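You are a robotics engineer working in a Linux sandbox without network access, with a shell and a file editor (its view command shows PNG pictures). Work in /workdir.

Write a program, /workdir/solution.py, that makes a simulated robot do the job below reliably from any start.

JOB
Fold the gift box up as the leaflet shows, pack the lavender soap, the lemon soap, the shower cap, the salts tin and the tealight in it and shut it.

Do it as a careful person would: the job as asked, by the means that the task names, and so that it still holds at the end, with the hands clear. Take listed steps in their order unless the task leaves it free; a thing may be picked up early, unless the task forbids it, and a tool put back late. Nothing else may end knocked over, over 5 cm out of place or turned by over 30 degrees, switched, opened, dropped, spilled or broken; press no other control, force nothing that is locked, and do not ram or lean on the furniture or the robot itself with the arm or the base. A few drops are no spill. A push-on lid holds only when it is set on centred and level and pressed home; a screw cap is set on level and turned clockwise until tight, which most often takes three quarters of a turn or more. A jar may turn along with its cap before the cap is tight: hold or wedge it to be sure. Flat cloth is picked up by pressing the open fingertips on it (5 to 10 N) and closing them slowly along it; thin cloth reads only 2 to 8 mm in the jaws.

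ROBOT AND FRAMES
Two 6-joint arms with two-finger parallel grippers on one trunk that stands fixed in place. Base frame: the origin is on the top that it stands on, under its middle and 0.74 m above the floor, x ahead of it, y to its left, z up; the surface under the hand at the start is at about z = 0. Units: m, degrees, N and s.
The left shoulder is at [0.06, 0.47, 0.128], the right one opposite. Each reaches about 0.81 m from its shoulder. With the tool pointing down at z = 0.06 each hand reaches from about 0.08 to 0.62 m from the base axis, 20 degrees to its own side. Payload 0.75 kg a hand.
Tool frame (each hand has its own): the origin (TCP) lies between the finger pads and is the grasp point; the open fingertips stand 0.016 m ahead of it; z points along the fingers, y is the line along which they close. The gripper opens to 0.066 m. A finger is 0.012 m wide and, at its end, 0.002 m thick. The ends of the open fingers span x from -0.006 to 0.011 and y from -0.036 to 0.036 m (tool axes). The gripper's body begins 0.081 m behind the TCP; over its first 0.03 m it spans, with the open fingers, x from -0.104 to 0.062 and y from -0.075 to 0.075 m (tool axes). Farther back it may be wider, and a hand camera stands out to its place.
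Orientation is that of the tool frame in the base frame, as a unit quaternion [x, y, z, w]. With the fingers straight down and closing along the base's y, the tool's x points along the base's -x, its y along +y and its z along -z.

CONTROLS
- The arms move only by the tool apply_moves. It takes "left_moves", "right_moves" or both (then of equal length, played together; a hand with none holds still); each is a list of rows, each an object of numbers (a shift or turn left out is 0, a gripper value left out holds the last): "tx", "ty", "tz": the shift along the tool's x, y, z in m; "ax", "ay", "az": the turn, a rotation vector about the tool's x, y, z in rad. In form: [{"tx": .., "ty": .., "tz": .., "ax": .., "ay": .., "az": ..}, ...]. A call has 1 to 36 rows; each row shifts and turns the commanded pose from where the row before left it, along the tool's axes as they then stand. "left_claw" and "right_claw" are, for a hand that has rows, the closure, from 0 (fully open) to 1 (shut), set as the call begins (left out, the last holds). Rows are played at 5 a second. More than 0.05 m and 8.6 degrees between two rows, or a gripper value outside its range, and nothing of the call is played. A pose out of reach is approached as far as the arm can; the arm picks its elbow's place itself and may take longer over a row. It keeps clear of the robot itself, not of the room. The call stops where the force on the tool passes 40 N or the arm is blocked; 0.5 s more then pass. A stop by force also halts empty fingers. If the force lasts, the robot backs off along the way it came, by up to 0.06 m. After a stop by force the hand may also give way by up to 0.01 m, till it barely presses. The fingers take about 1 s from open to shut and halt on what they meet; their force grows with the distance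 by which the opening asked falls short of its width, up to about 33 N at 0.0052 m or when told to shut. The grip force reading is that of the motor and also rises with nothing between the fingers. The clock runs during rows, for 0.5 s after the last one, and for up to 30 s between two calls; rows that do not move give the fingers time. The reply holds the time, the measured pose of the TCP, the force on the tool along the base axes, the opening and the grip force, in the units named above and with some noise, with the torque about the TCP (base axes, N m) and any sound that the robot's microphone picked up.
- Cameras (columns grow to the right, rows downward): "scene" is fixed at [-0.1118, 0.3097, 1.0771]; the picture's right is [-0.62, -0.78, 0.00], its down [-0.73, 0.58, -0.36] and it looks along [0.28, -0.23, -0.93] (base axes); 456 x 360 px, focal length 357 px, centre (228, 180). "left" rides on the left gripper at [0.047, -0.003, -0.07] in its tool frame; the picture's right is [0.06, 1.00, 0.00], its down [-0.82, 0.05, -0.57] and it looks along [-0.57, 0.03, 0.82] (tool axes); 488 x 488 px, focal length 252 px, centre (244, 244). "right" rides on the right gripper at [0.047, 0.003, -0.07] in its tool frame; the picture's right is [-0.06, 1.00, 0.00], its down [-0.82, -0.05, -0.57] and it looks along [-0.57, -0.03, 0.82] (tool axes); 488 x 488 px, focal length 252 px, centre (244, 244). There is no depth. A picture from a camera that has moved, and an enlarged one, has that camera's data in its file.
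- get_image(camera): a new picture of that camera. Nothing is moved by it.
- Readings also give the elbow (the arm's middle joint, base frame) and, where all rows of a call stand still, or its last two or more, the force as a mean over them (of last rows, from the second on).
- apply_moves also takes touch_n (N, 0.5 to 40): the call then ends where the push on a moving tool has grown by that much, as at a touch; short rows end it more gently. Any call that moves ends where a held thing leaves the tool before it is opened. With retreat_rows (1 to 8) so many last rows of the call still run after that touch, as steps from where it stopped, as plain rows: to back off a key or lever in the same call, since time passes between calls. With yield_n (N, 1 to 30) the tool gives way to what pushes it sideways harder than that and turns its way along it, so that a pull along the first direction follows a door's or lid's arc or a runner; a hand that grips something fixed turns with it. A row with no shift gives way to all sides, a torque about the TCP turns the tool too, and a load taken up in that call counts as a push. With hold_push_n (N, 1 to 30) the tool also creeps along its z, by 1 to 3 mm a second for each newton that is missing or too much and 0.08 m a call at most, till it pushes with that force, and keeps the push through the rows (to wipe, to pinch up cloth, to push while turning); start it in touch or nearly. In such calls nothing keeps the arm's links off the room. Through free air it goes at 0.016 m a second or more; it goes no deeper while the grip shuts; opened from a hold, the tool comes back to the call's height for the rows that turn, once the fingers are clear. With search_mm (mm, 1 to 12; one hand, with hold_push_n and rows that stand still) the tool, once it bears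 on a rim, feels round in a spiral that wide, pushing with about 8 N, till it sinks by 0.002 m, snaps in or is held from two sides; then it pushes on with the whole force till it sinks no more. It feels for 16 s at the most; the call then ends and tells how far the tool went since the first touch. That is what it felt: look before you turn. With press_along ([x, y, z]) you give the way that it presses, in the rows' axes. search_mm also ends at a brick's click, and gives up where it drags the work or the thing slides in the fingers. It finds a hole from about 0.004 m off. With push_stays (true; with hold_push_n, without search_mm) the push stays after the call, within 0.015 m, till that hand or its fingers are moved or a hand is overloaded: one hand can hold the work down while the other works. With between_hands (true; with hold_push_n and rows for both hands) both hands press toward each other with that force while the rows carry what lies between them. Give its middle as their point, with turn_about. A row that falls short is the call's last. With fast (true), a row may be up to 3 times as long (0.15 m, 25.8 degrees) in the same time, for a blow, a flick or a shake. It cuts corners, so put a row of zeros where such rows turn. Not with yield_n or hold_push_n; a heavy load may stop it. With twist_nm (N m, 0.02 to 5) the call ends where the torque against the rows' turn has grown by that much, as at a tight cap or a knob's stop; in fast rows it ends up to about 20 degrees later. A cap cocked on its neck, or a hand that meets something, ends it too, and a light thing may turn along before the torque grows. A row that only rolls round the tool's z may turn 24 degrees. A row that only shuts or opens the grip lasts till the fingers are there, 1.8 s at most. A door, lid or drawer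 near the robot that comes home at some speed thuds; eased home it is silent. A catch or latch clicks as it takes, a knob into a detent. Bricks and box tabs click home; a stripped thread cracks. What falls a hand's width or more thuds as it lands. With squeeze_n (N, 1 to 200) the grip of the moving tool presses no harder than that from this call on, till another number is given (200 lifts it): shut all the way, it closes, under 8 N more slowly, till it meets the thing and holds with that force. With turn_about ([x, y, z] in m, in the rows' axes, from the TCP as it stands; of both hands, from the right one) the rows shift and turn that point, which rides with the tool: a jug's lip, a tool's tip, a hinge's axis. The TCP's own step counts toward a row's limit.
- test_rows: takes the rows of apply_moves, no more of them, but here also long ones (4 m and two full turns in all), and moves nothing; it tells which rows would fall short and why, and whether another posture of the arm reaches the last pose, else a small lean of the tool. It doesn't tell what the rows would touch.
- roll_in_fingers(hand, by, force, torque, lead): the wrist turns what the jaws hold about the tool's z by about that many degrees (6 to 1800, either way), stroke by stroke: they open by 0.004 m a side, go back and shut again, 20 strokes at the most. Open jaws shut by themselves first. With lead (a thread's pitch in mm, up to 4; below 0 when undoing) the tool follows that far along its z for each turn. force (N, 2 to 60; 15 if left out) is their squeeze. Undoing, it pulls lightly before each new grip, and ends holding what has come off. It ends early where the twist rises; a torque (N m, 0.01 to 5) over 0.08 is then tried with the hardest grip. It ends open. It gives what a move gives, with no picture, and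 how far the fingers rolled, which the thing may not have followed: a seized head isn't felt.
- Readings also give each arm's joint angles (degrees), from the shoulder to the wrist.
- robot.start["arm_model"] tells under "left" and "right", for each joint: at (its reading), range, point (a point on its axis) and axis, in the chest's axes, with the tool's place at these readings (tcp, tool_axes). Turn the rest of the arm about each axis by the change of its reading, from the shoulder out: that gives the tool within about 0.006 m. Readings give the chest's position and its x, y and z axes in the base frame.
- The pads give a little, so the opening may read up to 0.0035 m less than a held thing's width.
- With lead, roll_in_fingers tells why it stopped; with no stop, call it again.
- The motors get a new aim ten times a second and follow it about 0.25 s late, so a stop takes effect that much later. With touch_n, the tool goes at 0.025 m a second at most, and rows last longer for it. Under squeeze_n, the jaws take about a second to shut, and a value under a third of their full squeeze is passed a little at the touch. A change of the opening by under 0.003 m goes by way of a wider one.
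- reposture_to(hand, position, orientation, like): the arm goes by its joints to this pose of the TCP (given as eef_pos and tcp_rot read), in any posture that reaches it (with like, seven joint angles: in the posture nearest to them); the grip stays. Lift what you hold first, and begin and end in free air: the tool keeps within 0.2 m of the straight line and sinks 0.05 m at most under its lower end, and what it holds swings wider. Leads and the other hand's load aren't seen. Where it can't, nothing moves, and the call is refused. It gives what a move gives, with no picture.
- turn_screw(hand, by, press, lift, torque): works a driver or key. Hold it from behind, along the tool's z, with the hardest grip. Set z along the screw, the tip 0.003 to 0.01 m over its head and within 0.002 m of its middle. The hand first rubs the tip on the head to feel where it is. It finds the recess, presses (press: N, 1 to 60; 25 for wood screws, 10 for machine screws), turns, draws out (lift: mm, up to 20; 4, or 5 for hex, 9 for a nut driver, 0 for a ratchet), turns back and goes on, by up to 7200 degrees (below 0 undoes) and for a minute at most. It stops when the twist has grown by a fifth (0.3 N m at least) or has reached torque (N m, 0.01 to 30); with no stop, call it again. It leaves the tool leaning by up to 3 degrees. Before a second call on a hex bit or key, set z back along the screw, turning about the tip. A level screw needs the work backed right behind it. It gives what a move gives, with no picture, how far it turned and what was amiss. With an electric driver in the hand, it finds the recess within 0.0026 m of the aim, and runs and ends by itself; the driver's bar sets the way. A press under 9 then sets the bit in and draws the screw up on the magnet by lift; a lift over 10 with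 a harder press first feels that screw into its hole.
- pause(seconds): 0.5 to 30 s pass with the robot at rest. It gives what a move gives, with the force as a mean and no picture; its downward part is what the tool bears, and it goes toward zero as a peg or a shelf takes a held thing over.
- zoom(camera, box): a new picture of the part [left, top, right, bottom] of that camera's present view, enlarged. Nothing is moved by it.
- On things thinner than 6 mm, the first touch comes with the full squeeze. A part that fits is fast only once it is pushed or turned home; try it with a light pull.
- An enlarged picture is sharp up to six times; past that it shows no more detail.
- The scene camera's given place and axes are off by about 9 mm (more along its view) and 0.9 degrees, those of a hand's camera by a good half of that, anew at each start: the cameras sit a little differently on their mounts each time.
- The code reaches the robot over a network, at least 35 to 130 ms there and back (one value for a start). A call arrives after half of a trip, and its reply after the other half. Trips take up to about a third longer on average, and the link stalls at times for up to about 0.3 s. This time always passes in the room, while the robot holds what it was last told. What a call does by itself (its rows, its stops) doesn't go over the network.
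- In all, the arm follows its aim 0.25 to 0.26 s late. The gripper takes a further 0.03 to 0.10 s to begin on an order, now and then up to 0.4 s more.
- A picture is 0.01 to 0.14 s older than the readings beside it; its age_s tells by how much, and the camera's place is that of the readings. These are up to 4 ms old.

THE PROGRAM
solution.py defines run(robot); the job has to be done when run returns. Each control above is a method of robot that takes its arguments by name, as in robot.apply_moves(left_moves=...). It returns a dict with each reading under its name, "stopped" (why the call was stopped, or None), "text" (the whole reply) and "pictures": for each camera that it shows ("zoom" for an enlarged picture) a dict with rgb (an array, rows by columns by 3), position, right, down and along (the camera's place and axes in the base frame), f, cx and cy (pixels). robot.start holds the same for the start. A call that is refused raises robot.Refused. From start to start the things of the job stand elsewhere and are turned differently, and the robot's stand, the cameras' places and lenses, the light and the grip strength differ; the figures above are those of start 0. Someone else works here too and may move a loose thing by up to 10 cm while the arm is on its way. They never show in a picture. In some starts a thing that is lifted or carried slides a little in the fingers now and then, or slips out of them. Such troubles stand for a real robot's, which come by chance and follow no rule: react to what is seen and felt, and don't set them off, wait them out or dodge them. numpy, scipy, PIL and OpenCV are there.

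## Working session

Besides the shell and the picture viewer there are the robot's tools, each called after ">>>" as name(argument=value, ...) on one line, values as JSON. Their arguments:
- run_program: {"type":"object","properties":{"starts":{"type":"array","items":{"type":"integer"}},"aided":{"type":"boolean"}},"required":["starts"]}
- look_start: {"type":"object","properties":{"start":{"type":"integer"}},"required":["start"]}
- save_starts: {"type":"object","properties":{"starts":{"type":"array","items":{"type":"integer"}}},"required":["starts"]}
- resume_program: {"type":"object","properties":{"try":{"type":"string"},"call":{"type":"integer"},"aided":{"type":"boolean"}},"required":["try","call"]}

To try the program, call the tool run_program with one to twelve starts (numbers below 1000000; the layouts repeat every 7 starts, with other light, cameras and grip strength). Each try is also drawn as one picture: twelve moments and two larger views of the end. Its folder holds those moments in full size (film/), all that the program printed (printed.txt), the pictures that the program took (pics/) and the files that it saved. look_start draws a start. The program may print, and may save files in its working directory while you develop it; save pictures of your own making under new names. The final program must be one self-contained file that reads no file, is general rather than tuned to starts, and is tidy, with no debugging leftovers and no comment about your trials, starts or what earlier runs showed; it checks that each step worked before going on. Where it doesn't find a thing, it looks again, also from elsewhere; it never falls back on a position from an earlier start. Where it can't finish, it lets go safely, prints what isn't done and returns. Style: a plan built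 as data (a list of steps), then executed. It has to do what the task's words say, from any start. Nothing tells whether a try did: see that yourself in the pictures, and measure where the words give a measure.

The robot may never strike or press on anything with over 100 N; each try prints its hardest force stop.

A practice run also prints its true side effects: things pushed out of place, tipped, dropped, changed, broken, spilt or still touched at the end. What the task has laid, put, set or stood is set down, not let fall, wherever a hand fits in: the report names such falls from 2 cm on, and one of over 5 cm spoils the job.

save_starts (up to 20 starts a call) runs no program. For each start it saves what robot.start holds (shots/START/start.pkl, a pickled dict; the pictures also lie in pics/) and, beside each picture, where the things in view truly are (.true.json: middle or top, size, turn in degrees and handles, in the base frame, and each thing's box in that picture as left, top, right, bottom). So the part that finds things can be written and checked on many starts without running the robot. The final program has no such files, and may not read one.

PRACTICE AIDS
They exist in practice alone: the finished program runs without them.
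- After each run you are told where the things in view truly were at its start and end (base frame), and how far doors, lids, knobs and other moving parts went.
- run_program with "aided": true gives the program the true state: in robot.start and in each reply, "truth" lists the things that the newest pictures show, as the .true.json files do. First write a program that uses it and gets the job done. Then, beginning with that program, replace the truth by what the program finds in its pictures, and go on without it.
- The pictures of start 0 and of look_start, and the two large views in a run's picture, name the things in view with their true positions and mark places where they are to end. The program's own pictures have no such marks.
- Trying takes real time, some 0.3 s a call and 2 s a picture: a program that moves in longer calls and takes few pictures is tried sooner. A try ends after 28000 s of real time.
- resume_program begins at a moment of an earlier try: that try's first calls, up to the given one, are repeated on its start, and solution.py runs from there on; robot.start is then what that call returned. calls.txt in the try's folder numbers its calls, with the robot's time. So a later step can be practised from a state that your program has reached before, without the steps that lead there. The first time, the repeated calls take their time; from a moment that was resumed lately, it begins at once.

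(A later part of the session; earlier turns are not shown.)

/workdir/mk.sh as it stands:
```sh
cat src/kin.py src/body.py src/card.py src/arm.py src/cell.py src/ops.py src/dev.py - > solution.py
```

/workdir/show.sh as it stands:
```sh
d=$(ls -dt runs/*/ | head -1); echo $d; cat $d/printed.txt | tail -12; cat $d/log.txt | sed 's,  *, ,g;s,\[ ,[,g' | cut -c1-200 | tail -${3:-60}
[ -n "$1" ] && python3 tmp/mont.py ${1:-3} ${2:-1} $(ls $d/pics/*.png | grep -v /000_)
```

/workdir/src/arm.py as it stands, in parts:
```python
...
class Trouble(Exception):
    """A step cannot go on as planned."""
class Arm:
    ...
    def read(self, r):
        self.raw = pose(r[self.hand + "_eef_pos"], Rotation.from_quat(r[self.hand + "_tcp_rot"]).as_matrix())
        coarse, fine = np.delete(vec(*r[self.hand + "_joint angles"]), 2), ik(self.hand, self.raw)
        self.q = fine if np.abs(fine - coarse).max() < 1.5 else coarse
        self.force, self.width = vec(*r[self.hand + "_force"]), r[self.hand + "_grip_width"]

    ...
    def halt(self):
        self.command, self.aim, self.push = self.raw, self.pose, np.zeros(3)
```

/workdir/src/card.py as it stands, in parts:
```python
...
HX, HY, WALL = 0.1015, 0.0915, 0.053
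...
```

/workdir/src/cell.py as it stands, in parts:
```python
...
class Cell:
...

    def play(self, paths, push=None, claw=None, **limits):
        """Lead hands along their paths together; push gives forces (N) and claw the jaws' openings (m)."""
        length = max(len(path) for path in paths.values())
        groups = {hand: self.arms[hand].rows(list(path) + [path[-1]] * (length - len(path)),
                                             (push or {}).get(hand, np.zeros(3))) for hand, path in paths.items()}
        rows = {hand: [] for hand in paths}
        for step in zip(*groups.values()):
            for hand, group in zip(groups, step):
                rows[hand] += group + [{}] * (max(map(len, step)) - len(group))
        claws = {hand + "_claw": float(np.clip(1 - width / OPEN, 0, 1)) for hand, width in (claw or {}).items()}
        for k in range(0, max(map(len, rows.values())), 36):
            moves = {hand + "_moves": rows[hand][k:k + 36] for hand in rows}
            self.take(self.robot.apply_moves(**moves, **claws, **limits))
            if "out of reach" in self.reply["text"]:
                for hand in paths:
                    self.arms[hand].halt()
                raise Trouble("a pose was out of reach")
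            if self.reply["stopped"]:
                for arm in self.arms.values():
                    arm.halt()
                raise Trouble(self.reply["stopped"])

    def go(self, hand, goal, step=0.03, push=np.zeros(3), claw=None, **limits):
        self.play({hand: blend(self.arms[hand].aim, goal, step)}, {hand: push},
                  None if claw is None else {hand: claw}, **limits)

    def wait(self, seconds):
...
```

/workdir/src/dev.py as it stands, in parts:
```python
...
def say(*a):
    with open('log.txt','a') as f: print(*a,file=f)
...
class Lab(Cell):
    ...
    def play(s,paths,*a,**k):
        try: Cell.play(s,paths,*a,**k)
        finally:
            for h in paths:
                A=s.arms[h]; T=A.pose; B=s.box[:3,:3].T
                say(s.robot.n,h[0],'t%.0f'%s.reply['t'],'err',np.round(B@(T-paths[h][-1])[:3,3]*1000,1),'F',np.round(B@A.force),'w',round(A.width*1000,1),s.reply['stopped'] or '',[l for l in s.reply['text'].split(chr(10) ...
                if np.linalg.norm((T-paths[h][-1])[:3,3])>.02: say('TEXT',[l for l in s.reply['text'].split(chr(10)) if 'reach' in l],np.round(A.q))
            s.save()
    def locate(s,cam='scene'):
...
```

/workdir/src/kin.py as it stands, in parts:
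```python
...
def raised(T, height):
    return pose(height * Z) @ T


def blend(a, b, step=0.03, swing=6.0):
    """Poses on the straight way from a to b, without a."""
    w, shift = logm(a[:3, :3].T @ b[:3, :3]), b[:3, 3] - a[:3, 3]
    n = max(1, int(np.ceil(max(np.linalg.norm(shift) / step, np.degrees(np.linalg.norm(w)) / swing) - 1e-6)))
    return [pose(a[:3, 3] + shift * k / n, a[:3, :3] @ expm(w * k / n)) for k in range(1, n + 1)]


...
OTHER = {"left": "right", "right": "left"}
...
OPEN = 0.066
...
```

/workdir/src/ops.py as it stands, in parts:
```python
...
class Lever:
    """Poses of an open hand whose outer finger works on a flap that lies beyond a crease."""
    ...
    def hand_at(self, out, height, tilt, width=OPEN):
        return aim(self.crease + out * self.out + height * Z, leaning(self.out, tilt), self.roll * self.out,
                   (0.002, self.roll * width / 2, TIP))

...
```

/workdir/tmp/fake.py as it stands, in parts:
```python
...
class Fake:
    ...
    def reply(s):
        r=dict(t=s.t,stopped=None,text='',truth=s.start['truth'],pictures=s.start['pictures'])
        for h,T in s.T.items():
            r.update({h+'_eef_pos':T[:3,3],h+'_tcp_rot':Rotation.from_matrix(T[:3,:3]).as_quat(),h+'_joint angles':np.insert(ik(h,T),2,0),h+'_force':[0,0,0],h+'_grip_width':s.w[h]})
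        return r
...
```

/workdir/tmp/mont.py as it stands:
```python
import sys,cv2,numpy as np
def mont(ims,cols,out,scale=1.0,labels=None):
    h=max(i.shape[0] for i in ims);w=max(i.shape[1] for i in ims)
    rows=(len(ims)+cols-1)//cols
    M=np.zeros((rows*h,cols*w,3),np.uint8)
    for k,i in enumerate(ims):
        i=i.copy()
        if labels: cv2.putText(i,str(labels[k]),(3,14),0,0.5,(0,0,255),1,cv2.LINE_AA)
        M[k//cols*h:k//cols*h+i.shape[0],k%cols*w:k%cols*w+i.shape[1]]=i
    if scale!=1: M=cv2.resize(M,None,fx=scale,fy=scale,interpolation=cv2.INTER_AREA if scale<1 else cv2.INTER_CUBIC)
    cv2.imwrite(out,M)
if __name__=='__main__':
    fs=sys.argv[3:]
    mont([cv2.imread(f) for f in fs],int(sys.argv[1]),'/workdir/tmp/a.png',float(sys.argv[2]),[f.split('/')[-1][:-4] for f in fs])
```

>>> resume_program(try="040_start4", call=99, aided=true)

```text
start 4: the program ran to its end; ended at 194 s after 24 calls; force stops 0; side effects: welcome is still touched; picture: runs/041_start4/film.png
truly, at the start (base frame, m): gift box middle [0.229, -0.203, 0.002], turned -8.0 degrees; lavender soap middle [0.191, 0.353, 0.01], turned 120.0 degrees; gift box inside top [0.229, -0.201, 0.003], turned -8.0 degrees; lemon soap middle [0.132, 0.243, 0.01], turned -162.0 degrees; shower cap middle [0.236, 0.468, 0.009], turned -178.0 degrees; salts tin middle [0.221, 0.24, 0.01], turned 62.0 degrees; tealight middle [0.394, 0.271, 0.009], turned 116.0 degrees; gift box right front ear middle [0.339, -0.337, 0.002], turned to -0.0 degrees (shut 90.0, open 0.0); gift box inner wall middle [0.204, -0.379, 0.002], turned to -0.0 degrees (shut 90.0, open 0.0); gift box wall top middle [0.208, -0.35, 0.002], turned to -0.0 degrees (shut 90.0, open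 0.0); gift box front wall middle [0.212, -0.32, 0.002], turned to -0.0 degrees (shut 90.0, open 0.0); gift box right side middle [0.355, -0.221, 0.002], turned to 0.0 degrees (shut 90.0, open 0.0); gift box left front ear middle [0.085, -0.301, 0.002], turned to -0.0 degrees (shut 90.0, open 0.0); gift box right back ear middle [0.372, -0.105, 0.002], turned to 0.0 degrees (shut 90.0, open 0.0)
truly, at the end (base frame, m): gift box middle [0.269, -0.163, 0.002], turned -7.0 degrees; lavender soap middle [0.191, 0.353, 0.01], turned 120.0 degrees; gift box inside top [0.27, -0.162, 0.003], turned -7.0 degrees; lemon soap middle [0.132, 0.243, 0.01], turned -162.0 degrees; shower cap middle [0.236, 0.468, 0.009], turned -178.0 degrees; salts tin middle [0.221, 0.24, 0.01], turned 62.0 degrees; tealight middle [0.394, 0.271, 0.009], turned 116.0 degrees; gift box back wall middle [0.285, -0.046, 0.002], turned to 0.1 degrees (shut 90.0, open 0.0); gift box inner wall middle [0.253, -0.292, 0.049], turned to 13.4 degrees (shut 90.0, open 0.0); gift box front wall middle [0.254, -0.279, 0.01], turned to 19.2 degrees (shut 90.0, open 0.0); gift box right front ear middle [0.334, -0.267, 0.032], turned to 78.1 degrees (shut 90.0, open 0.0); gift box left front ear middle [0.18, -0.247, 0.033], turned to 77.9 degrees (shut 90.0, open 0.0); gift box right back ear middle [0.392, -0.061, 0.027], turned to -4.5 degrees (shut 90.0, open 0.0); gift box left back ear middle [0.174, -0.033, 0.027], turned to -11.1 degrees (shut 90.0, open 0.0); gift box right side middle [0.374, -0.177, 0.028], turned to 80.8 degrees (shut 90.0, open 0.0); gift box left side middle [0.164, -0.15, 0.028], turned to 80.1 degrees (shut 90.0, open 0.0)
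truly, parts that move: gift box right front ear turns from 90 (shut) to 0 (open) degrees: -0 at the start, -0 to 105.4 on the way, 78.1 at the end; gift box inner wall turns from 90 (shut) to 0 (open) degrees: -0 at the start, -0 to 28.4 on the way, 13.4 at the end; gift box wall top turns from 90 (shut) to 0 (open) degrees: -0 at the start, -0 to 141.3 on the way, 82.1 at the end; gift box front wall turns from 90 (shut) to 0 (open) degrees: -0 at the start, -0 to 45.1 on the way, 19.2 at the end; gift box right side turns from 90 (shut) to 0 (open) degrees: 0 at the start, 0 to 84.5 on the way, 80.8 at the end; gift box left front ear turns from 90 (shut) to 0 (open) degrees: -0 at the start, -0 to 105.1 on the way, 77.9 at the end; gift box right back ear turns from 90 (shut) to 0 (open) degrees: 0 at the start, -4.5 to 0 on the way, -4.5 at the end; gift box back wall turns from 90 (shut) to 0 (open) degrees: 0.3 at the start, 0.1 to 1.5 on the way, 0.1 at the end
```

```bash
cd /workdir; sh show.sh 4 0.6 50
```

```text
runs/041_start4/
100 r t174 err [-0.3 0.5 1.4] F [0. 1. -2.] w 65.7 
101 r t176 err [-1.1 0.9 -0.2] F [-0. 0. 1.] w 51.2 
102 r t178 err [-1. -1.9 1.9] F [-3. -3. -0.] w 51.1 
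 * 103 right [0.269 -0.164] -7.4 0 {'inner': 18.2, 'top': 81.1, 'front': 35.0}
104 r t180 err [0.3 -2.1 1.4] F [-1. -4. 1.] w 51.5 
 * 105 right [0.269 -0.163] -7.4 0 {'inner': 16.8, 'front': 20.0, 'side-': 82.1}
106 r t181 err [0.4 -1.2 2. ] F [-3. -4. 1.] w 51.5 
 * 107 right [0.269 -0.163] -7.4 0 {'inner': 21.0, 'front': 22.2, 'top': 93.2}
108 r t183 err [0.2 -0.8 2.3] F [0. -1. 2.] w 51.5 
 * 109 right [0.269 -0.163] -7.4 0 {'inner': 22.6, 'front': 12.3, 'top': 106.9, 'front ear+': 82.7, 'front ear-': 82.8, 'side+': 83.5}
110 r t184 err [0.5 -1. 2.3] F [-2. -3. 2.] w 41.0 
 * 111 right [0.269 -0.163] -7.4 0 {'front': 21.0, 'top': 113.3, 'front ear+': 96.0, 'front ear-': 95.9}
112 r t186 err [0.6 -0.7 4.3] F [-1. 1. 4.] w 34.4 
 * 113 right [0.269 -0.163] -7.4 0 {'front': 14.2, 'top': 124.3, 'front ear+': 95.6, 'front ear-': 95.5, 'side+': 81.9}
114 r t187 err [0.8 -0.6 1.7] F [-1. 1. 4.] w 27.1 
 * 115 right [0.269 -0.163] -7.4 0 {'front': 9.9, 'top': 133.4, 'front ear+': 97.1, 'front ear-': 96.9}
116 r t188 err [1.2 0.3 2.2] F [0. 1. 4.] w 19.9 
 * 117 right [0.269 -0.163] -7.4 0 {'front': 8.6, 'top': 137.1, 'front ear+': 99.8, 'front ear-': 99.6}
118 r t190 err [1.2 0.3 1.8] F [-0. 0. 3.] w 13.1 
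 * 119 right [0.269 -0.163] -7.4 0 {'front': 9.4, 'top': 139.6, 'front ear+': 105.4, 'front ear-': 105.1}
120 r t192 err [1.5 1.2 1.8] F [0. 4. 2.] w 0.4 
 * 121 right [0.269 -0.163] -7.4 0 {'front': 7.7, 'top': 141.3, 'front ear+': 103.7, 'front ear-': 103.4}
122 r t194 err [0.2 -0. 0. ] F [0. -0. -3.] w 29.9 
 * 123 right [0.269 -0.163] -7.4 0 {'inner': 13.4, 'front': 19.2, 'front ear+': 78.1, 'front ear-': 77.9, 'side+': 80.8, 'side-': 80.1}
```

```bash
cd /workdir; cat >> tmp/x1.py <<'EOF'
def roll3(c,hand,F,look=True):
    B=c.box; H=c.arms[OTHER[hand]]; out=B[:3,:3]@F.out; A=c.arms[hand]
    def go(pts,w):
        c.play({hand:[B@F.hand_at(u,z,t,w) for u,z,t in pts]},None,{hand:w})
        if look: c.locate(hand)
    go([(.04,.09,5),(.066,.08,5),(.066,.05,5),(.064,.025,5),(.062,.01,5),(.052,.011,8),(.045,.02,12),(.035,.029,18),(.024,.036,24),(.013,.04,28)],OPEN)
    go([(.007,.041,30),(.002,.041,30)],OPEN)
    go([(.002,.041,30)],.046)
    go([(.002,.041,24),(.002,.041,18)],.044)
    go([(.002,.041,12),(.002,.041,5)],.042)
    go([(.002,.036,0)],.038)
    go([(.002,.03,0)],.032)
    go([(.002,.025,0)],.025)
    go([(.002,.022,0)],.017)
    go([(.0015,.02,0)]*4,0)
    c.play({hand:[c.arms[hand].aim]*3+blend(c.arms[hand].aim,raised(c.arms[hand].aim,.06))},None,{hand:.03})
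    c.locate(hand)
EOF
cat tmp/x1.py - > tmp/e.py <<'EOF'
def run(robot):
    c=Lab(robot,('041_start4',123)); hand='right'; F=Lever((0,-HY),-Y,0,-1)
    roll3(c,hand,F)
EOF
sh mk.sh < tmp/e.py
```

```text
(no output)
```

>>> resume_program(try="041_start4", call=123, aided=true)

```text
start 4: the program crashed; ended at 215 s after 21 calls; force stops 0; side effects: none; picture: runs/042_start4/film.png
truly, at the start (base frame, m): gift box middle [0.229, -0.203, 0.002], turned -8.0 degrees; lavender soap middle [0.191, 0.353, 0.01], turned 120.0 degrees; gift box inside top [0.229, -0.201, 0.003], turned -8.0 degrees; lemon soap middle [0.132, 0.243, 0.01], turned -162.0 degrees; shower cap middle [0.236, 0.468, 0.009], turned -178.0 degrees; salts tin middle [0.221, 0.24, 0.01], turned 62.0 degrees; tealight middle [0.394, 0.271, 0.009], turned 116.0 degrees; gift box right front ear middle [0.339, -0.337, 0.002], turned to -0.0 degrees (shut 90.0, open 0.0); gift box inner wall middle [0.204, -0.379, 0.002], turned to -0.0 degrees (shut 90.0, open 0.0); gift box wall top middle [0.208, -0.35, 0.002], turned to -0.0 degrees (shut 90.0, open 0.0); gift box front wall middle [0.212, -0.32, 0.002], turned to -0.0 degrees (shut 90.0, open 0.0); gift box right side middle [0.355, -0.221, 0.002], turned to 0.0 degrees (shut 90.0, open 0.0); gift box left front ear middle [0.085, -0.301, 0.002], turned to -0.0 degrees (shut 90.0, open 0.0); gift box right back ear middle [0.372, -0.105, 0.002], turned to 0.0 degrees (shut 90.0, open 0.0)
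truly, at the end (base frame, m): gift box middle [0.265, -0.177, 0.002], turned -6.0 degrees; lavender soap middle [0.191, 0.353, 0.01], turned 120.0 degrees; gift box inside top [0.266, -0.175, 0.003], turned -6.0 degrees; lemon soap middle [0.132, 0.243, 0.01], turned -162.0 degrees; shower cap middle [0.236, 0.468, 0.009], turned -178.0 degrees; salts tin middle [0.221, 0.24, 0.01], turned 62.0 degrees; tealight middle [0.394, 0.271, 0.009], turned 116.0 degrees; gift box back wall middle [0.278, -0.059, 0.002], turned to 0.1 degrees (shut 90.0, open 0.0); gift box inner wall middle [0.255, -0.279, 0.056], turned to 55.7 degrees (shut 90.0, open 0.0); gift box wall top middle [0.252, -0.304, 0.043], turned to 56.5 degrees (shut 90.0, open 0.0); gift box front wall middle [0.254, -0.286, 0.021], turned to 46.3 degrees (shut 90.0, open 0.0); gift box right front ear middle [0.331, -0.276, 0.031], turned to 81.7 degrees (shut 90.0, open 0.0); gift box right back ear middle [0.384, -0.071, 0.028], turned to -5.4 degrees (shut 90.0, open 0.0); gift box left back ear middle [0.168, -0.049, 0.027], turned to -11.1 degrees (shut 90.0, open 0.0); gift box lid middle [0.289, 0.053, 0.002], turned to -0.1 degrees (shut 90.0, open 0.0); gift box left side middle [0.162, -0.166, 0.028], turned to 83.6 degrees (shut 90.0, open 0.0)
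truly, parts that move: gift box right front ear turns from 90 (shut) to 0 (open) degrees: -0 at the start, -0 to 105.3 on the way, 81.7 at the end; gift box inner wall turns from 90 (shut) to 0 (open) degrees: -0 at the start, -0 to 101.8 on the way, 55.7 at the end; gift box wall top turns from 90 (shut) to 0 (open) degrees: -0 at the start, -0 to 141.8 on the way, 56.5 at the end; gift box front wall turns from 90 (shut) to 0 (open) degrees: -0 at the start, -0 to 83.2 on the way, 46.3 at the end; gift box right side turns from 90 (shut) to 0 (open) degrees: 0 at the start, 0 to 89.9 on the way, 89.9 at the end; gift box left front ear turns from 90 (shut) to 0 (open) degrees: -0 at the start, -0 to 104.9 on the way, 81 at the end; gift box right back ear turns from 90 (shut) to 0 (open) degrees: 0 at the start, -5.4 to 0 on the way, -5.4 at the end; gift box back wall turns from 90 (shut) to 0 (open) degrees: 0.1 at the start, 0.1 to 0.9 on the way, 0.1 at the end
Traceback (most recent call last):
  File "solution.py", line 813, in run
    roll3(c,hand,F)
    ~~~~~^^^^^^^^^^
  File "solution.py", line 809, in roll3
    c.play({hand:[c.arms[hand].aim]*3+blend(c.arms[hand].aim,raised(c.arms[hand].aim,.06))},None,{hand:.03})
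    ~~~~~~^^^^^^^^^^^^^^^^^^^^^^^^^^^^^^^^^^^^^^^^^^^^^^^^^^^^^^^^^^^^^^^^^^^^^^^^^^^^^^^^^^^^^^^^^^^^^^^^^^
  File "solution.py", line 634, in play
    try: Cell.play(s,paths,*a,**k)
         ~~~~~~~~~^^^^^^^^^^^^^^^^
  File "solution.py", line 400, in play
    raise Trouble(self.reply["stopped"])
<run_path>.Trouble: stopped in row 7 (right hand): the held thing left the tool; the commanded pose is now the measured one
```

```bash
cd /workdir; sh show.sh 4 0.6 50
```

```text
runs/042_start4/
  File "solution.py", line 813, in run
    roll3(c,hand,F)
    ~~~~~^^^^^^^^^^
  File "solution.py", line 809, in roll3
    c.play({hand:[c.arms[hand].aim]*3+blend(c.arms[hand].aim,raised(c.arms[hand].aim,.06))},None,{hand:.03})
    ~~~~~~^^^^^^^^^^^^^^^^^^^^^^^^^^^^^^^^^^^^^^^^^^^^^^^^^^^^^^^^^^^^^^^^^^^^^^^^^^^^^^^^^^^^^^^^^^^^^^^^^^
  File "solution.py", line 634, in play
    try: Cell.play(s,paths,*a,**k)
         ~~~~~~~~~^^^^^^^^^^^^^^^^
  File "solution.py", line 400, in play
    raise Trouble(self.reply["stopped"])
<run_path>.Trouble: stopped in row 7 (right hand): the held thing left the tool; the commanded pose is now the measured one
124 r t197 err [0.8 -2.8 -0. ] F [2. -3. 1.] w 65.8 
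 * 125 right [0.27 -0.163] -7.4 0 {'inner': 12.5, 'top': 75.0, 'front': 67.5, 'front ear+': 85.1, 'front ear-': 85.8, 'side+': 78.8}
126 r t198 err [1.6 -3.9 -0.8] F [-2. -7. -1.] w 65.8 
 * 127 right [0.27 -0.163] -7.4 0 {'inner': 12.0, 'top': 67.7, 'front': 81.2, 'front ear+': 97.7, 'front ear-': 98.5}
128 r t200 err [1.6 -1.7 2.2] F [1. -6. 6.] w 60.6 
 * 129 right [0.27 -0.163] -7.4 0 {'inner': 21.0, 'front': 74.9, 'front ear+': 89.6, 'front ear-': 90.7, 'side+': 80.6}
130 r t201 err [1.3 2. 2.7] F [-0. 1. -0.] w 58.1 
 * 131 right [0.27 -0.163] -7.4 0 {'inner': 37.2, 'top': 59.7, 'back': 0.5, 'front': 79.4, 'front ear+': 96.0, 'front ear-': 97.2, 'side+': 82.4}
132 r t203 err [1.5 -1.8 1.4] F [1. -3. 1.] w 55.5 
 * 133 right [0.27 -0.163] -7.4 1 {'inner': 37.9, 'top': 76.3, 'back': 0.9, 'front': 75.7, 'front ear+': 88.8, 'front ear-': 89.4, 'side+': 89.9}
134 r t205 err [1.4 -0.4 3.5] F [-1. -2. -1.] w 53.8 
 * 135 right [0.27 -0.163] -7.4 0 {'inner': 56.2, 'top': 63.8, 'front': 77.4, 'back': 0.1, 'front ear-': 88.9}
136 r t207 err [1.4 2.8 5.2] F [1. 5. 6.] w 50.7 
 * 137 right [0.27 -0.163] -7.4 0 {'inner': 69.9, 'top': 54.2, 'front': 78.8}
138 r t208 err [1.4 6.3 7.1] F [1. 9. 4.] w 48.2 
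 * 139 right [0.269 -0.163] -7.4 0 {'inner': 82.0, 'top': 45.5, 'front': 80.3}
140 r t210 err [1.4 10.2 7.2] F [2. 15. 4.] w 45.1 
 * 141 right [0.269 -0.163] -7.4 0 {'inner': 91.5, 'top': 38.7, 'front': 81.6}
142 r t212 err [-1.3 9.8 6.9] F [1. 18. 0.] w 42.8 
 * 143 right [0.265 -0.171] -6.9 0 {'inner': 101.8, 'front': 83.2, 'top': 31.2}
144 r t215 err [-1.2 0.8 1.3] F [0. 1. 2.] w 29.9 stopped in row 7 (right hand): the held thing left the tool; the commanded pose is now the measured one 
```

```bash
cd /workdir; cat >> tmp/x1.py <<'EOF'
def roll4(c,hand,F,look=True):
    B=c.box; H=c.arms[OTHER[hand]]; out=B[:3,:3]@F.out; A=c.arms[hand]
    def go(pts,w):
        c.play({hand:[B@F.hand_at(u,z,t,w) for u,z,t in pts]},None,{hand:w})
        if look: c.locate(hand)
    go([(.04,.09,10),(.058,.08,15),(.058,.06,20),(.056,.04,24),(.05,.028,28),(.035,.03,30),(.024,.036,30),(.013,.04,30)],OPEN)
    go([(.007,.041,32),(.002,.041,32)],OPEN)
    go([(.002,.041,32)],.04)
    go([(.002,.041,24),(.002,.041,18)],.04)
    go([(.002,.041,12),(.002,.041,5)],.038)
    go([(.002,.036,0)],.034)
    go([(.002,.03,0)],.029)
    go([(.002,.025,0)],.023)
    go([(.002,.022,0)],.016)
    go([(.0015,.02,0)]*4,0)
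    go([(.0015,.02,0)]*3,.025)
    c.play({hand:blend(c.arms[hand].aim,raised(c.arms[hand].aim,.06))})
    c.locate(hand)
EOF
cat tmp/x1.py - > tmp/e.py <<'EOF'
def run(robot):
    c=Lab(robot,('042_start4',144)); hand='right'; F=Lever((0,-HY),-Y,0,-1)
    c.arms[hand].read(robot.start); c.arms[hand].halt(); c.go(hand,raised(c.arms[hand].aim,.02)); c.locate(hand)
    roll4(c,hand,F)
EOF
sh mk.sh < tmp/e.py
```

```text
(no output)
```

>>> resume_program(try="042_start4", call=144, aided=true)

```text
start 4: the program crashed; ended at 228 s after 15 calls; force stops 1, the hardest at 62 N; side effects: welcome roll is still touched; welcome inner is still touched; picture: runs/043_start4/film.png
truly, at the start (base frame, m): gift box middle [0.229, -0.203, 0.002], turned -8.0 degrees; lavender soap middle [0.191, 0.353, 0.01], turned 120.0 degrees; gift box inside top [0.229, -0.201, 0.003], turned -8.0 degrees; lemon soap middle [0.132, 0.243, 0.01], turned -162.0 degrees; shower cap middle [0.236, 0.468, 0.009], turned -178.0 degrees; salts tin middle [0.221, 0.24, 0.01], turned 62.0 degrees; tealight middle [0.394, 0.271, 0.009], turned 116.0 degrees; gift box right front ear middle [0.339, -0.337, 0.002], turned to -0.0 degrees (shut 90.0, open 0.0); gift box inner wall middle [0.204, -0.379, 0.002], turned to -0.0 degrees (shut 90.0, open 0.0); gift box wall top middle [0.208, -0.35, 0.002], turned to -0.0 degrees (shut 90.0, open 0.0); gift box front wall middle [0.212, -0.32, 0.002], turned to -0.0 degrees (shut 90.0, open 0.0); gift box right side middle [0.355, -0.221, 0.002], turned to 0.0 degrees (shut 90.0, open 0.0); gift box left front ear middle [0.085, -0.301, 0.002], turned to -0.0 degrees (shut 90.0, open 0.0); gift box right back ear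 middle [0.372, -0.105, 0.002], turned to 0.0 degrees (shut 90.0, open 0.0)
truly, at the end (base frame, m): gift box middle [0.273, -0.15, 0.002], turned -7.0 degrees; lavender soap middle [0.191, 0.353, 0.01], turned 120.0 degrees; gift box inside top [0.273, -0.149, 0.003], turned -7.0 degrees; lemon soap middle [0.132, 0.243, 0.01], turned -162.0 degrees; shower cap middle [0.236, 0.468, 0.009], turned -178.0 degrees; salts tin middle [0.22, 0.242, 0.01], turned 64.0 degrees; tealight middle [0.394, 0.271, 0.009], turned 116.0 degrees; gift box wall top middle [0.261, -0.258, 0.054], turned to 52.8 degrees (shut 90.0, open 0.0); gift box inner wall middle [0.264, -0.231, 0.053], turned to 66.2 degrees (shut 90.0, open 0.0); gift box front wall middle [0.262, -0.251, 0.026], turned to 69.1 degrees (shut 90.0, open 0.0); gift box back wall middle [0.286, -0.033, 0.002], turned to -0.0 degrees (shut 90.0, open 0.0); gift box left back ear middle [0.18, -0.022, 0.028], turned to -12.2 degrees (shut 90.0, open 0.0); gift box left side middle [0.173, -0.139, 0.028], turned to 91.3 degrees (shut 90.0, open 0.0); gift box right back ear middle [0.389, -0.046, 0.028], turned to -5.4 degrees (shut 90.0, open 0.0); gift box right side middle [0.373, -0.162, 0.028], turned to 91.2 degrees (shut 90.0, open 0.0); gift box lid middle [0.299, 0.079, 0.002], turned to 0.0 degrees (shut 90.0, open 0.0)
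truly, parts that move: gift box right front ear turns from 90 (shut) to 0 (open) degrees: -0 at the start, -0 to 97.7 on the way, 95.6 at the end; gift box inner wall turns from 90 (shut) to 0 (open) degrees: -0 at the start, -0 to 102 on the way, 66.2 at the end; gift box wall top turns from 90 (shut) to 0 (open) degrees: -0 at the start, -0 to 59.6 on the way, 52.8 at the end; gift box front wall turns from 90 (shut) to 0 (open) degrees: -0 at the start, -0 to 83.2 on the way, 69.1 at the end; gift box right side turns from 90 (shut) to 0 (open) degrees: 0 at the start, 0 to 91.2 on the way, 91.2 at the end; gift box left front ear turns from 90 (shut) to 0 (open) degrees: -0 at the start, -0 to 98.5 on the way, 96.1 at the end; gift box right back ear turns from 90 (shut) to 0 (open) degrees: 0 at the start, -5.4 to 0 on the way, -5.4 at the end; gift box back wall turns from 90 (shut) to 0 (open) degrees: 0.1 at the start, 0 to 0.9 on the way, -0 at the end
Traceback (most recent call last):
  File "solution.py", line 832, in run
    roll4(c,hand,F)
    ~~~~~^^^^^^^^^^
  File "solution.py", line 822, in roll4
    go([(.002,.03,0)],.029)
    ~~^^^^^^^^^^^^^^^^^^^^^
  File "solution.py", line 814, in go
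    c.play({hand:[B@F.hand_at(u,z,t,w) for u,z,t in pts]},None,{hand:w})
    ~~~~~~^^^^^^^^^^^^^^^^^^^^^^^^^^^^^^^^^^^^^^^^^^^^^^^^^^^^^^^^^^^^^^
  File "solution.py", line 634, in play
    try: Cell.play(s,paths,*a,**k)
         ~~~~~~~~~^^^^^^^^^^^^^^^^
  File "solution.py", line 400, in play
    raise Trouble(self.reply["stopped"])
<run_path>.Trouble: stopped in row 3 (right hand): the force on the tool passed its limit at 62 N (the readings are from after the stop); the commanded pose is now the measured one
```

```bash
cd /workdir; sh show.sh 4 0.6 50
```

```text
runs/043_start4/
  File "solution.py", line 822, in roll4
    go([(.002,.03,0)],.029)
    ~~^^^^^^^^^^^^^^^^^^^^^
  File "solution.py", line 814, in go
    c.play({hand:[B@F.hand_at(u,z,t,w) for u,z,t in pts]},None,{hand:w})
    ~~~~~~^^^^^^^^^^^^^^^^^^^^^^^^^^^^^^^^^^^^^^^^^^^^^^^^^^^^^^^^^^^^^^
  File "solution.py", line 634, in play
    try: Cell.play(s,paths,*a,**k)
         ~~~~~~~~~^^^^^^^^^^^^^^^^
  File "solution.py", line 400, in play
    raise Trouble(self.reply["stopped"])
<run_path>.Trouble: stopped in row 3 (right hand): the force on the tool passed its limit at 62 N (the readings are from after the stop); the commanded pose is now the measured one
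145 r t216 err [-2.2 1.2 0.5] F [-0. -1. -2.] w 29.8 
 * 146 right [0.265 -0.177] -6.3 0 {'inner': 55.8, 'top': 56.4, 'front': 46.3, 'back ear+': -5.4, 'back ear-': -12.2, 'front ear-': 80.9, 'front ear+': 81.7}
147 r t219 err [-1.5 1.3 -1. ] F [-2. -2. -1.] w 65.6 
 * 148 right [0.27 -0.161] -6.3 0 {'inner': 52.5, 'top': 57.8, 'back': 0.4, 'front': 53.3, 'front ear-': 82.8, 'front ear+': 82.8, 'side-': 83.7}
149 r t220 err [-0.5 1.9 -0.9] F [-1. -2. -1.] w 65.6 
 * 150 right [0.271 -0.152] -6.3 1 {'inner': 50.7, 'front': 55.7, 'front ear-': 83.2, 'front ear+': 83.3}
151 r t222 err [-1.4 2.6 0.8] F [2. 2. 0.] w 40.8 
 * 152 right [0.271 -0.152] -6.3 0 {'front': 58.1, 'back': 0.0, 'front ear-': 84.7, 'front ear+': 84.2}
153 r t223 err [-1.1 5.2 6.5] F [-2. -0. 8.] w 41.1 
 * 154 right [0.272 -0.152] -6.3 0 {'inner': 52.1, 'front': 64.7, 'front ear-': 94.2, 'front ear+': 93.7, 'side-': 84.5}
155 r t225 err [-0.7 5.5 10. ] F [-5. -4. 16.] w 37.7 
 * 156 right [0.272 -0.152] -6.3 0 {'inner': 58.3, 'top': 59.6, 'front': 65.4, 'side-': 90.3}
157 r t226 err [-1. 9.3 16.8] F [-7. -3. 24.] w 36.3 
 * 158 right [0.272 -0.151] -6.3 0 {'inner': 73.4, 'top': 46.3, 'front': 68.5, 'front ear-': 95.8, 'front ear+': 95.2, 'side-': 90.9}
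159 r t228 err [0.6 12.4 22.5] F [1. 2. 7.] w 43.5 stopped in row 3 (right hand): the force on the tool passed its limit at 62 N (the readings are from after the stop); the commanded pose is now the m
TEXT [] [48. -4. 128. 1. 53. 51.]
```

```bash
cd /workdir; cat tmp/x1.py - > tmp/e.py <<'EOF'
def run(robot):
    c=Lab(robot,('042_start4',144)); hand='right'; F=Lever((0,-HY),-Y,0,-1)
    c.arms[hand].read(robot.start); c.arms[hand].halt(); c.go(hand,raised(c.arms[hand].aim,.02)); c.locate(hand)
    H=c.arms['left']; c.go('left',raised(H.aim,-.002),push=-16*Z)
    roll4(c,hand,F)
EOF
sh mk.sh < tmp/e.py
```

```text
(no output)
```

>>> resume_program(try="042_start4", call=144, aided=true)

```text
start 4: the program crashed; ended at 229 s after 16 calls; force stops 0; side effects: welcome inner is still touched; picture: runs/044_start4/film.png
truly, at the start (base frame, m): gift box middle [0.229, -0.203, 0.002], turned -8.0 degrees; lavender soap middle [0.191, 0.353, 0.01], turned 120.0 degrees; gift box inside top [0.229, -0.201, 0.003], turned -8.0 degrees; lemon soap middle [0.132, 0.243, 0.01], turned -162.0 degrees; shower cap middle [0.236, 0.468, 0.009], turned -178.0 degrees; salts tin middle [0.221, 0.24, 0.01], turned 62.0 degrees; tealight middle [0.394, 0.271, 0.009], turned 116.0 degrees; gift box right front ear middle [0.339, -0.337, 0.002], turned to -0.0 degrees (shut 90.0, open 0.0); gift box inner wall middle [0.204, -0.379, 0.002], turned to -0.0 degrees (shut 90.0, open 0.0); gift box wall top middle [0.208, -0.35, 0.002], turned to -0.0 degrees (shut 90.0, open 0.0); gift box front wall middle [0.212, -0.32, 0.002], turned to -0.0 degrees (shut 90.0, open 0.0); gift box right side middle [0.355, -0.221, 0.002], turned to 0.0 degrees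 (shut 90.0, open 0.0); gift box left front ear middle [0.085, -0.301, 0.002], turned to -0.0 degrees (shut 90.0, open 0.0); gift box right back ear middle [0.372, -0.105, 0.002], turned to 0.0 degrees (shut 90.0, open 0.0)
truly, at the end (base frame, m): gift box middle [0.265, -0.176, 0.002], turned -6.0 degrees; lavender soap middle [0.191, 0.353, 0.01], turned 120.0 degrees; gift box inside top [0.265, -0.174, 0.003], turned -6.0 degrees; lemon soap middle [0.132, 0.243, 0.01], turned -162.0 degrees; shower cap middle [0.236, 0.468, 0.009], turned -178.0 degrees; salts tin middle [0.221, 0.24, 0.01], turned 62.0 degrees; tealight middle [0.394, 0.271, 0.009], turned 116.0 degrees; gift box wall top middle [0.256, -0.266, 0.055], turned to 76.8 degrees (shut 90.0, open 0.0); gift box inner wall middle [0.258, -0.248, 0.035], turned to 69.9 degrees (shut 90.0, open 0.0); gift box front wall middle [0.255, -0.268, 0.028], turned to 87.9 degrees (shut 90.0, open 0.0); gift box back wall middle [0.278, -0.058, 0.002], turned to 0.1 degrees (shut 90.0, open 0.0); gift box left front ear middle [0.183, -0.256, 0.029], turned to 89.4 degrees (shut 90.0, open 0.0); gift box left back ear middle [0.17, -0.048, 0.028], turned to -12.2 degrees (shut 90.0, open 0.0); gift box left side middle [0.163, -0.165, 0.028], turned to 88.0 degrees (shut 90.0, open 0.0); gift box right side middle [0.367, -0.187, 0.028], turned to 88.0 degrees (shut 90.0, open 0.0); gift box lid middle [0.29, 0.054, 0.002], turned to -0.1 degrees (shut 90.0, open 0.0)
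truly, parts that move: gift box right front ear turns from 90 (shut) to 0 (open) degrees: -0 at the start, -0 to -0 on the way, -0 at the end; gift box inner wall turns from 90 (shut) to 0 (open) degrees: -0 at the start, -0 to 69.9 on the way, 69.9 at the end; gift box wall top turns from 90 (shut) to 0 (open) degrees: -0 at the start, -0 to 76.8 on the way, 76.8 at the end; gift box front wall turns from 90 (shut) to 0 (open) degrees: -0 at the start, -0 to 88.6 on the way, 87.9 at the end; gift box right side turns from 90 (shut) to 0 (open) degrees: 0 at the start, 0 to 88 on the way, 88 at the end; gift box left front ear turns from 90 (shut) to 0 (open) degrees: -0 at the start, -0 to 91.3 on the way, 89.4 at the end; gift box right back ear turns from 90 (shut) to 0 (open) degrees: 0 at the start, -5.4 to 0 on the way, -5.4 at the end; gift box back wall turns from 90 (shut) to 0 (open) degrees: 0.1 at the start, 0 to 0.3 on the way, 0.1 at the end
Traceback (most recent call last):
  File "solution.py", line 833, in run
    roll4(c,hand,F)
    ~~~~~^^^^^^^^^^
  File "solution.py", line 822, in roll4
    go([(.002,.03,0)],.029)
    ~~^^^^^^^^^^^^^^^^^^^^^
  File "solution.py", line 814, in go
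    c.play({hand:[B@F.hand_at(u,z,t,w) for u,z,t in pts]},None,{hand:w})
    ~~~~~~^^^^^^^^^^^^^^^^^^^^^^^^^^^^^^^^^^^^^^^^^^^^^^^^^^^^^^^^^^^^^^
  File "solution.py", line 634, in play
    try: Cell.play(s,paths,*a,**k)
         ~~~~~~~~~^^^^^^^^^^^^^^^^
  File "solution.py", line 400, in play
    raise Trouble(self.reply["stopped"])
<run_path>.Trouble: stopped in row 3 (right hand): the held thing left the tool; the commanded pose is now the measured one
```

```bash
cd /workdir; sh show.sh 4 0.6 50
```

```text
runs/044_start4/
  File "solution.py", line 822, in roll4
    go([(.002,.03,0)],.029)
    ~~^^^^^^^^^^^^^^^^^^^^^
  File "solution.py", line 814, in go
    c.play({hand:[B@F.hand_at(u,z,t,w) for u,z,t in pts]},None,{hand:w})
    ~~~~~~^^^^^^^^^^^^^^^^^^^^^^^^^^^^^^^^^^^^^^^^^^^^^^^^^^^^^^^^^^^^^^
  File "solution.py", line 634, in play
    try: Cell.play(s,paths,*a,**k)
         ~~~~~~~~~^^^^^^^^^^^^^^^^
  File "solution.py", line 400, in play
    raise Trouble(self.reply["stopped"])
<run_path>.Trouble: stopped in row 3 (right hand): the held thing left the tool; the commanded pose is now the measured one
145 r t216 err [-2.2 1.2 0.5] F [-0. -1. -2.] w 29.8 
 * 146 right [0.265 -0.177] -6.3 0 {'inner': 55.8, 'top': 56.4, 'front': 46.3, 'back ear+': -5.4, 'back ear-': -12.2, 'front ear-': 80.9, 'side-': 83.6}
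147 l t217 err [-0.2 0.2 2. ] F [3. -3. 18.] w 0.2 
148 r t220 err [-1.2 -0.4 -2. ] F [-1. -5. 0.] w 65.9 
 * 149 right [0.265 -0.176] -6.3 0 {'inner': 48.4, 'top': 57.9, 'front': 69.0, 'front ear-': 90.0, 'side-': 84.1}
150 r t222 err [-0.8 -1.2 -1.3] F [-3. -5. -1.] w 65.9 
 * 151 right [0.265 -0.176] -6.3 0 {'inner': 48.0, 'top': 56.9, 'front': 85.2, 'front ear-': 88.9, 'side-': 84.6}
152 r t223 err [-0.8 -0.4 -0.5] F [2. -1. -1.] w 40.3 
 * 153 right [0.265 -0.176] -6.3 0 {'front': 85.7}
154 r t224 err [-1.1 -0.5 -0.9] F [-2. -2. -2.] w 40.7 
 * 155 right [0.265 -0.176] -6.3 0 {'top': 59.2, 'inner': 49.8}
156 r t226 err [-2. -0.1 0.7] F [-2. -4. -1.] w 38.2 
 * 157 right [0.265 -0.176] -6.3 0 {'top': 57.6, 'inner': 62.3, 'front': 86.6, 'side-': 85.0, 'side+': 85.0}
158 r t228 err [-2. 1.7 2.5] F [-4. -4. 0.] w 34.7 
 * 159 right [0.265 -0.176] -6.3 0 {'top': 63.1, 'inner': 66.0, 'front': 88.6, 'front ear-': 91.3, 'side-': 86.2, 'side+': 86.2}
160 r t229 err [-1.7 -0.3 0.5] F [-1. -0. -1.] w 29.0 stopped in row 3 (right hand): the held thing left the tool; the commanded pose is now the measured one 
```

```bash
cd /workdir; python3 - <<'EOF'
import re
s=open('src/cell.py').read()
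s=s.replace('''            if self.reply["stopped"]:
                for arm in self.arms.values():
                    arm.halt()
                raise Trouble(self.reply["stopped"])
''','''            if self.reply["stopped"]:
                pushing = {hand: (arm.aim, arm.push) for hand, arm in self.arms.items() if arm.push.any()}
                for arm in self.arms.values():
                    arm.halt()
                if "left the tool" not in self.reply["stopped"] or carrying:
                    raise Trouble(self.reply["stopped"])
                ends = {hand: [T] for hand, (T, _) in pushing.items()} | {hand: paths[hand][-1:] for hand in paths}
                return self.play(ends, {hand: force for hand, (_, force) in pushing.items()}, claw, True)
''').replace("def play(self, paths, push=None, claw=None, **limits):","def play(self, paths, push=None, claw=None, carrying=False, **limits):")
open('src/cell.py','w').write(s)
EOF
cat tmp/x1.py - > tmp/e.py <<'EOF'
def run(robot):
    c=Lab(robot,('044_start4',160)); hand='right'; F=Lever((0,-HY),-Y,0,-1); B=c.box
    H=c.arms['left']; c.go('left',raised(H.aim,-.002),push=-16*Z)
    def go(pts,w):
        c.play({hand:[B@F.hand_at(u,z,t,w) for u,z,t in pts]},None,{hand:w})
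        c.locate(hand)
    go([(.002,.025,0)],.023)
    go([(.002,.022,0)],.016)
    go([(.0015,.02,0)]*4,0)
    say(c.reply['text'])
    go([(.0015,.02,0)]*3,.025)
    c.play({hand:blend(c.arms[hand].aim,raised(c.arms[hand].aim,.06))})
    c.locate(hand)
EOF
sh mk.sh < tmp/e.py
```

```text
(no output)
```

>>> resume_program(try="044_start4", call=160, aided=true)

```text
start 4: the program ran to its end; ended at 240 s after 12 calls; force stops 0; side effects: welcome is still touched; welcome back is still touched; picture: runs/045_start4/film.png
truly, at the start (base frame, m): gift box middle [0.229, -0.203, 0.002], turned -8.0 degrees; lavender soap middle [0.191, 0.353, 0.01], turned 120.0 degrees; gift box inside top [0.229, -0.201, 0.003], turned -8.0 degrees; lemon soap middle [0.132, 0.243, 0.01], turned -162.0 degrees; shower cap middle [0.236, 0.468, 0.009], turned -178.0 degrees; salts tin middle [0.221, 0.24, 0.01], turned 62.0 degrees; tealight middle [0.394, 0.271, 0.009], turned 116.0 degrees; gift box right front ear middle [0.339, -0.337, 0.002], turned to -0.0 degrees (shut 90.0, open 0.0); gift box inner wall middle [0.204, -0.379, 0.002], turned to -0.0 degrees (shut 90.0, open 0.0); gift box wall top middle [0.208, -0.35, 0.002], turned to -0.0 degrees (shut 90.0, open 0.0); gift box front wall middle [0.212, -0.32, 0.002], turned to -0.0 degrees (shut 90.0, open 0.0); gift box right side middle [0.355, -0.221, 0.002], turned to 0.0 degrees (shut 90.0, open 0.0); gift box left front ear middle [0.085, -0.301, 0.002], turned to -0.0 degrees (shut 90.0, open 0.0); gift box right back ear middle [0.372, -0.105, 0.002], turned to 0.0 degrees (shut 90.0, open 0.0)
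truly, at the end (base frame, m): gift box middle [0.265, -0.176, 0.002], turned -6.0 degrees; lavender soap middle [0.191, 0.353, 0.01], turned 120.0 degrees; gift box inside top [0.265, -0.174, 0.003], turned -6.0 degrees; lemon soap middle [0.132, 0.243, 0.01], turned -162.0 degrees; shower cap middle [0.236, 0.468, 0.009], turned -178.0 degrees; salts tin middle [0.221, 0.24, 0.01], turned 62.0 degrees; tealight middle [0.394, 0.271, 0.009], turned 116.0 degrees; gift box back wall middle [0.278, -0.059, 0.002], turned to 0.1 degrees (shut 90.0, open 0.0); gift box inner wall middle [0.255, -0.272, 0.056], turned to 50.2 degrees (shut 90.0, open 0.0); gift box wall top middle [0.252, -0.299, 0.046], turned to 63.7 degrees (shut 90.0, open 0.0); gift box front wall middle [0.254, -0.284, 0.022], turned to 51.1 degrees (shut 90.0, open 0.0); gift box left front ear middle [0.182, -0.259, 0.03], turned to 84.3 degrees (shut 90.0, open 0.0); gift box right back ear middle [0.383, -0.07, 0.028], turned to -5.4 degrees (shut 90.0, open 0.0); gift box left back ear middle [0.169, -0.048, 0.028], turned to -12.2 degrees (shut 90.0, open 0.0); gift box lid middle [0.289, 0.054, 0.002], turned to -0.1 degrees (shut 90.0, open 0.0); gift box left side middle [0.163, -0.165, 0.028], turned to 86.3 degrees (shut 90.0, open 0.0)
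truly, parts that move: gift box right front ear turns from 90 (shut) to 0 (open) degrees: -0 at the start, -0 to -0 on the way, -0 at the end; gift box inner wall turns from 90 (shut) to 0 (open) degrees: -0 at the start, -0 to 84.3 on the way, 50.2 at the end; gift box wall top turns from 90 (shut) to 0 (open) degrees: -0 at the start, -0 to 89.8 on the way, 63.7 at the end; gift box front wall turns from 90 (shut) to 0 (open) degrees: -0 at the start, -0 to 89.5 on the way, 51.1 at the end; gift box right side turns from 90 (shut) to 0 (open) degrees: 0 at the start, 0 to 89.2 on the way, 88.7 at the end; gift box left front ear turns from 90 (shut) to 0 (open) degrees: -0 at the start, -0 to 91.3 on the way, 84.3 at the end; gift box right back ear turns from 90 (shut) to 0 (open) degrees: 0 at the start, -5.4 to 0 on the way, -5.4 at the end; gift box back wall turns from 90 (shut) to 0 (open) degrees: 0.1 at the start, 0 to 0.3 on the way, 0.1 at the end
```

```bash
cd /workdir; sh show.sh 4 0.6 50
```

```text
runs/045_start4/
161 l t230 err [0. 0.3 1.8] F [3. -3. 19.] w 0.2 
163 l t234 err [-0. 0.4 1.8] F [2. -3. 18.] w 0.2 
163 r t234 err [-0.5 0.5 1.7] F [-2. -3. 2.] w 22.4 
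163 r t234 err [-0.5 0.5 1.7] F [-2. -3. 2.] w 22.4 
 * 164 right [0.265 -0.176] -5.8 0 {'inner': 69.1, 'top': 87.7, 'front ear-': 89.6, 'side+': 89.0, 'side-': 89.0}
165 r t235 err [-0.4 2.6 3.6] F [-1. -1. 14.] w 18.6 
 * 166 right [0.265 -0.176] -5.8 0 {'inner': 72.1, 'top': 89.8, 'front': 89.5}
167 r t237 err [-0.6 8.2 6.2] F [0. 7. 3.] w 15.6 
 * 168 right [0.265 -0.176] -5.8 0 {'inner': 84.3, 'top': 82.2, 'front': 88.8}
t: 236.9
left_eef_pos: [0.277, -0.0757, 0.017]
left_tcp_rot: [0.983, -0.097, -0.02, 0.157]
left_force: [2.9, -3.6, 17.2]
left_ft_torque: [-0.04, -0.12, -0.01]
left_grip_width: 0.0002
left_gripper_force: 15.6
left_joint angles: [64.5, 44.4, 0.0, 63.9, 13.2, 58.0, -132.5]
left_elbow: [0.1681, 0.2424, 0.3018]
right_eef_pos: [0.256, -0.2601, 0.0417]
right_tcp_rot: [0.031, 0.999, 0.015, 0.008]
right_force: [1.0, 7.0, 3.2]
right_ft_torque: [0.32, 0.06, 0.07]
right_grip_width: 0.0156
right_gripper_force: 18.0
right_joint angles: [46.6, -2.4, 0.0, 131.4, 0.6, 49.0, 49.6]
right_elbow: [0.0911, -0.4341, 0.4285]
right joints allow a turn about the tool's z of: [120.0, -220.0]
chest position: [0.0002, -0.0, 0.1279]
chest axes: [[1.0, 0.0, 0.0002], [0.0, 1.0, -0.0001], [-0.0002, 0.0001, 1.0]]
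169 r t239 err [-0.7 0.3 2.2] F [-1. -3. 0.] w 25.4 
 * 170 right [0.265 -0.176] -5.8 0 {'inner': 71.0, 'front': 88.4, 'top': 84.4, 'side+': 88.7}
171 r t240 err [-2.9 0.3 0.6] F [0. 0. -1.] w 24.7 
 * 172 right [0.265 -0.176] -5.8 0 {'inner': 50.2, 'top': 63.7, 'front': 51.1, 'front ear-': 84.3, 'side-': 86.3}
```

```bash
cd /workdir; cat tmp/x1.py - > tmp/e.py <<'EOF'
def run(robot):
    c=Lab(robot,('045_start4',164)); hand='right'; F=Lever((0,-HY),-Y,0,-1); B=c.box
    def go(pts,w):
        c.play({hand:[B@F.hand_at(u,z,t,w) for u,z,t in pts]},None,{hand:w})
        c.locate(hand)
    go([(.002,.025,0)]*2,.03)
    go([(.002,.016,0),(.002,.008,0)],.03)
    go([(.002,.008,0)],.018)
    go([(.006,.008,0)]*4,0)
    say(c.reply['text'][-300:])
    go([(.0015,.01,0)]*3,.025)
    c.play({hand:blend(c.arms[hand].aim,raised(c.arms[hand].aim,.07))})
    c.locate(hand)
EOF
sh mk.sh < tmp/e.py
```

```text
(no output)
```

>>> resume_program(try="045_start4", call=164, aided=true)

```text
start 4: the program ran to its end; ended at 244 s after 12 calls; force stops 0; side effects: welcome back is still touched; picture: runs/046_start4/film.png
truly, at the start (base frame, m): gift box middle [0.229, -0.203, 0.002], turned -8.0 degrees; lavender soap middle [0.191, 0.353, 0.01], turned 120.0 degrees; gift box inside top [0.229, -0.201, 0.003], turned -8.0 degrees; lemon soap middle [0.132, 0.243, 0.01], turned -162.0 degrees; shower cap middle [0.236, 0.468, 0.009], turned -178.0 degrees; salts tin middle [0.221, 0.24, 0.01], turned 62.0 degrees; tealight middle [0.394, 0.271, 0.009], turned 116.0 degrees; gift box right front ear middle [0.339, -0.337, 0.002], turned to -0.0 degrees (shut 90.0, open 0.0); gift box inner wall middle [0.204, -0.379, 0.002], turned to -0.0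 degrees (shut 90.0, open 0.0); gift box wall top middle [0.208, -0.35, 0.002], turned to -0.0 degrees (shut 90.0, open 0.0); gift box front wall middle [0.212, -0.32, 0.002], turned to -0.0 degrees (shut 90.0, open 0.0); gift box right side middle [0.355, -0.221, 0.002], turned to 0.0 degrees (shut 90.0, open 0.0); gift box left front ear middle [0.085, -0.301, 0.002], turned to -0.0 degrees (shut 90.0, open 0.0); gift box right back ear middle [0.372, -0.105, 0.002], turned to 0.0 degrees (shut 90.0, open 0.0)
truly, at the end (base frame, m): gift box middle [0.264, -0.179, 0.002], turned -6.0 degrees; lavender soap middle [0.191, 0.353, 0.01], turned 120.0 degrees; gift box inside top [0.264, -0.177, 0.003], turned -6.0 degrees; lemon soap middle [0.132, 0.243, 0.01], turned -162.0 degrees; shower cap middle [0.236, 0.468, 0.009], turned -178.0 degrees; salts tin middle [0.221, 0.24, 0.01], turned 62.0 degrees; tealight middle [0.394, 0.271, 0.009], turned 116.0 degrees; gift box back wall middle [0.276, -0.061, 0.002], turned to 0.1 degrees (shut 90.0, open 0.0); gift box wall top middle [0.255, -0.267, 0.056], turned to 70.2 degrees (shut 90.0, open 0.0); gift box inner wall middle [0.255, -0.262, 0.031], turned to 106.7 degrees (shut 90.0, open 0.0); gift box front wall middle [0.255, -0.27, 0.028], turned to 89.7 degrees (shut 90.0, open 0.0); gift box left back ear middle [0.168, -0.052, 0.028], turned to -12.2 degrees (shut 90.0, open 0.0); gift box lid middle [0.287, 0.051, 0.002], turned to -0.1 degrees (shut 90.0, open 0.0); gift box left side middle [0.162, -0.169, 0.028], turned to 88.9 degrees (shut 90.0, open 0.0); gift box right side middle [0.365, -0.189, 0.028], turned to 88.9 degrees (shut 90.0, open 0.0); gift box left lid wing middle [0.17, 0.066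, 0.002], turned to 0.1 degrees (shut 90.0, open 0.0)
truly, parts that move: gift box right front ear turns from 90 (shut) to 0 (open) degrees: -0 at the start, -0 to -0 on the way, -0 at the end; gift box inner wall turns from 90 (shut) to 0 (open) degrees: -0 at the start, -0 to 106.8 on the way, 106.7 at the end; gift box wall top turns from 90 (shut) to 0 (open) degrees: -0 at the start, -0 to 87.7 on the way, 70.2 at the end; gift box front wall turns from 90 (shut) to 0 (open) degrees: -0 at the start, -0 to 89.7 on the way, 89.7 at the end; gift box right side turns from 90 (shut) to 0 (open) degrees: 0 at the start, 0 to 89 on the way, 88.9 at the end; gift box left front ear turns from 90 (shut) to 0 (open) degrees: -0 at the start, -0 to -0 on the way, -0 at the end; gift box right back ear turns from 90 (shut) to 0 (open) degrees: 0 at the start, -5.4 to 0 on the way, -5.4 at the end; gift box back wall turns from 90 (shut) to 0 (open) degrees: 0.1 at the start, 0.1 to 0.8 on the way, 0.1 at the end
```

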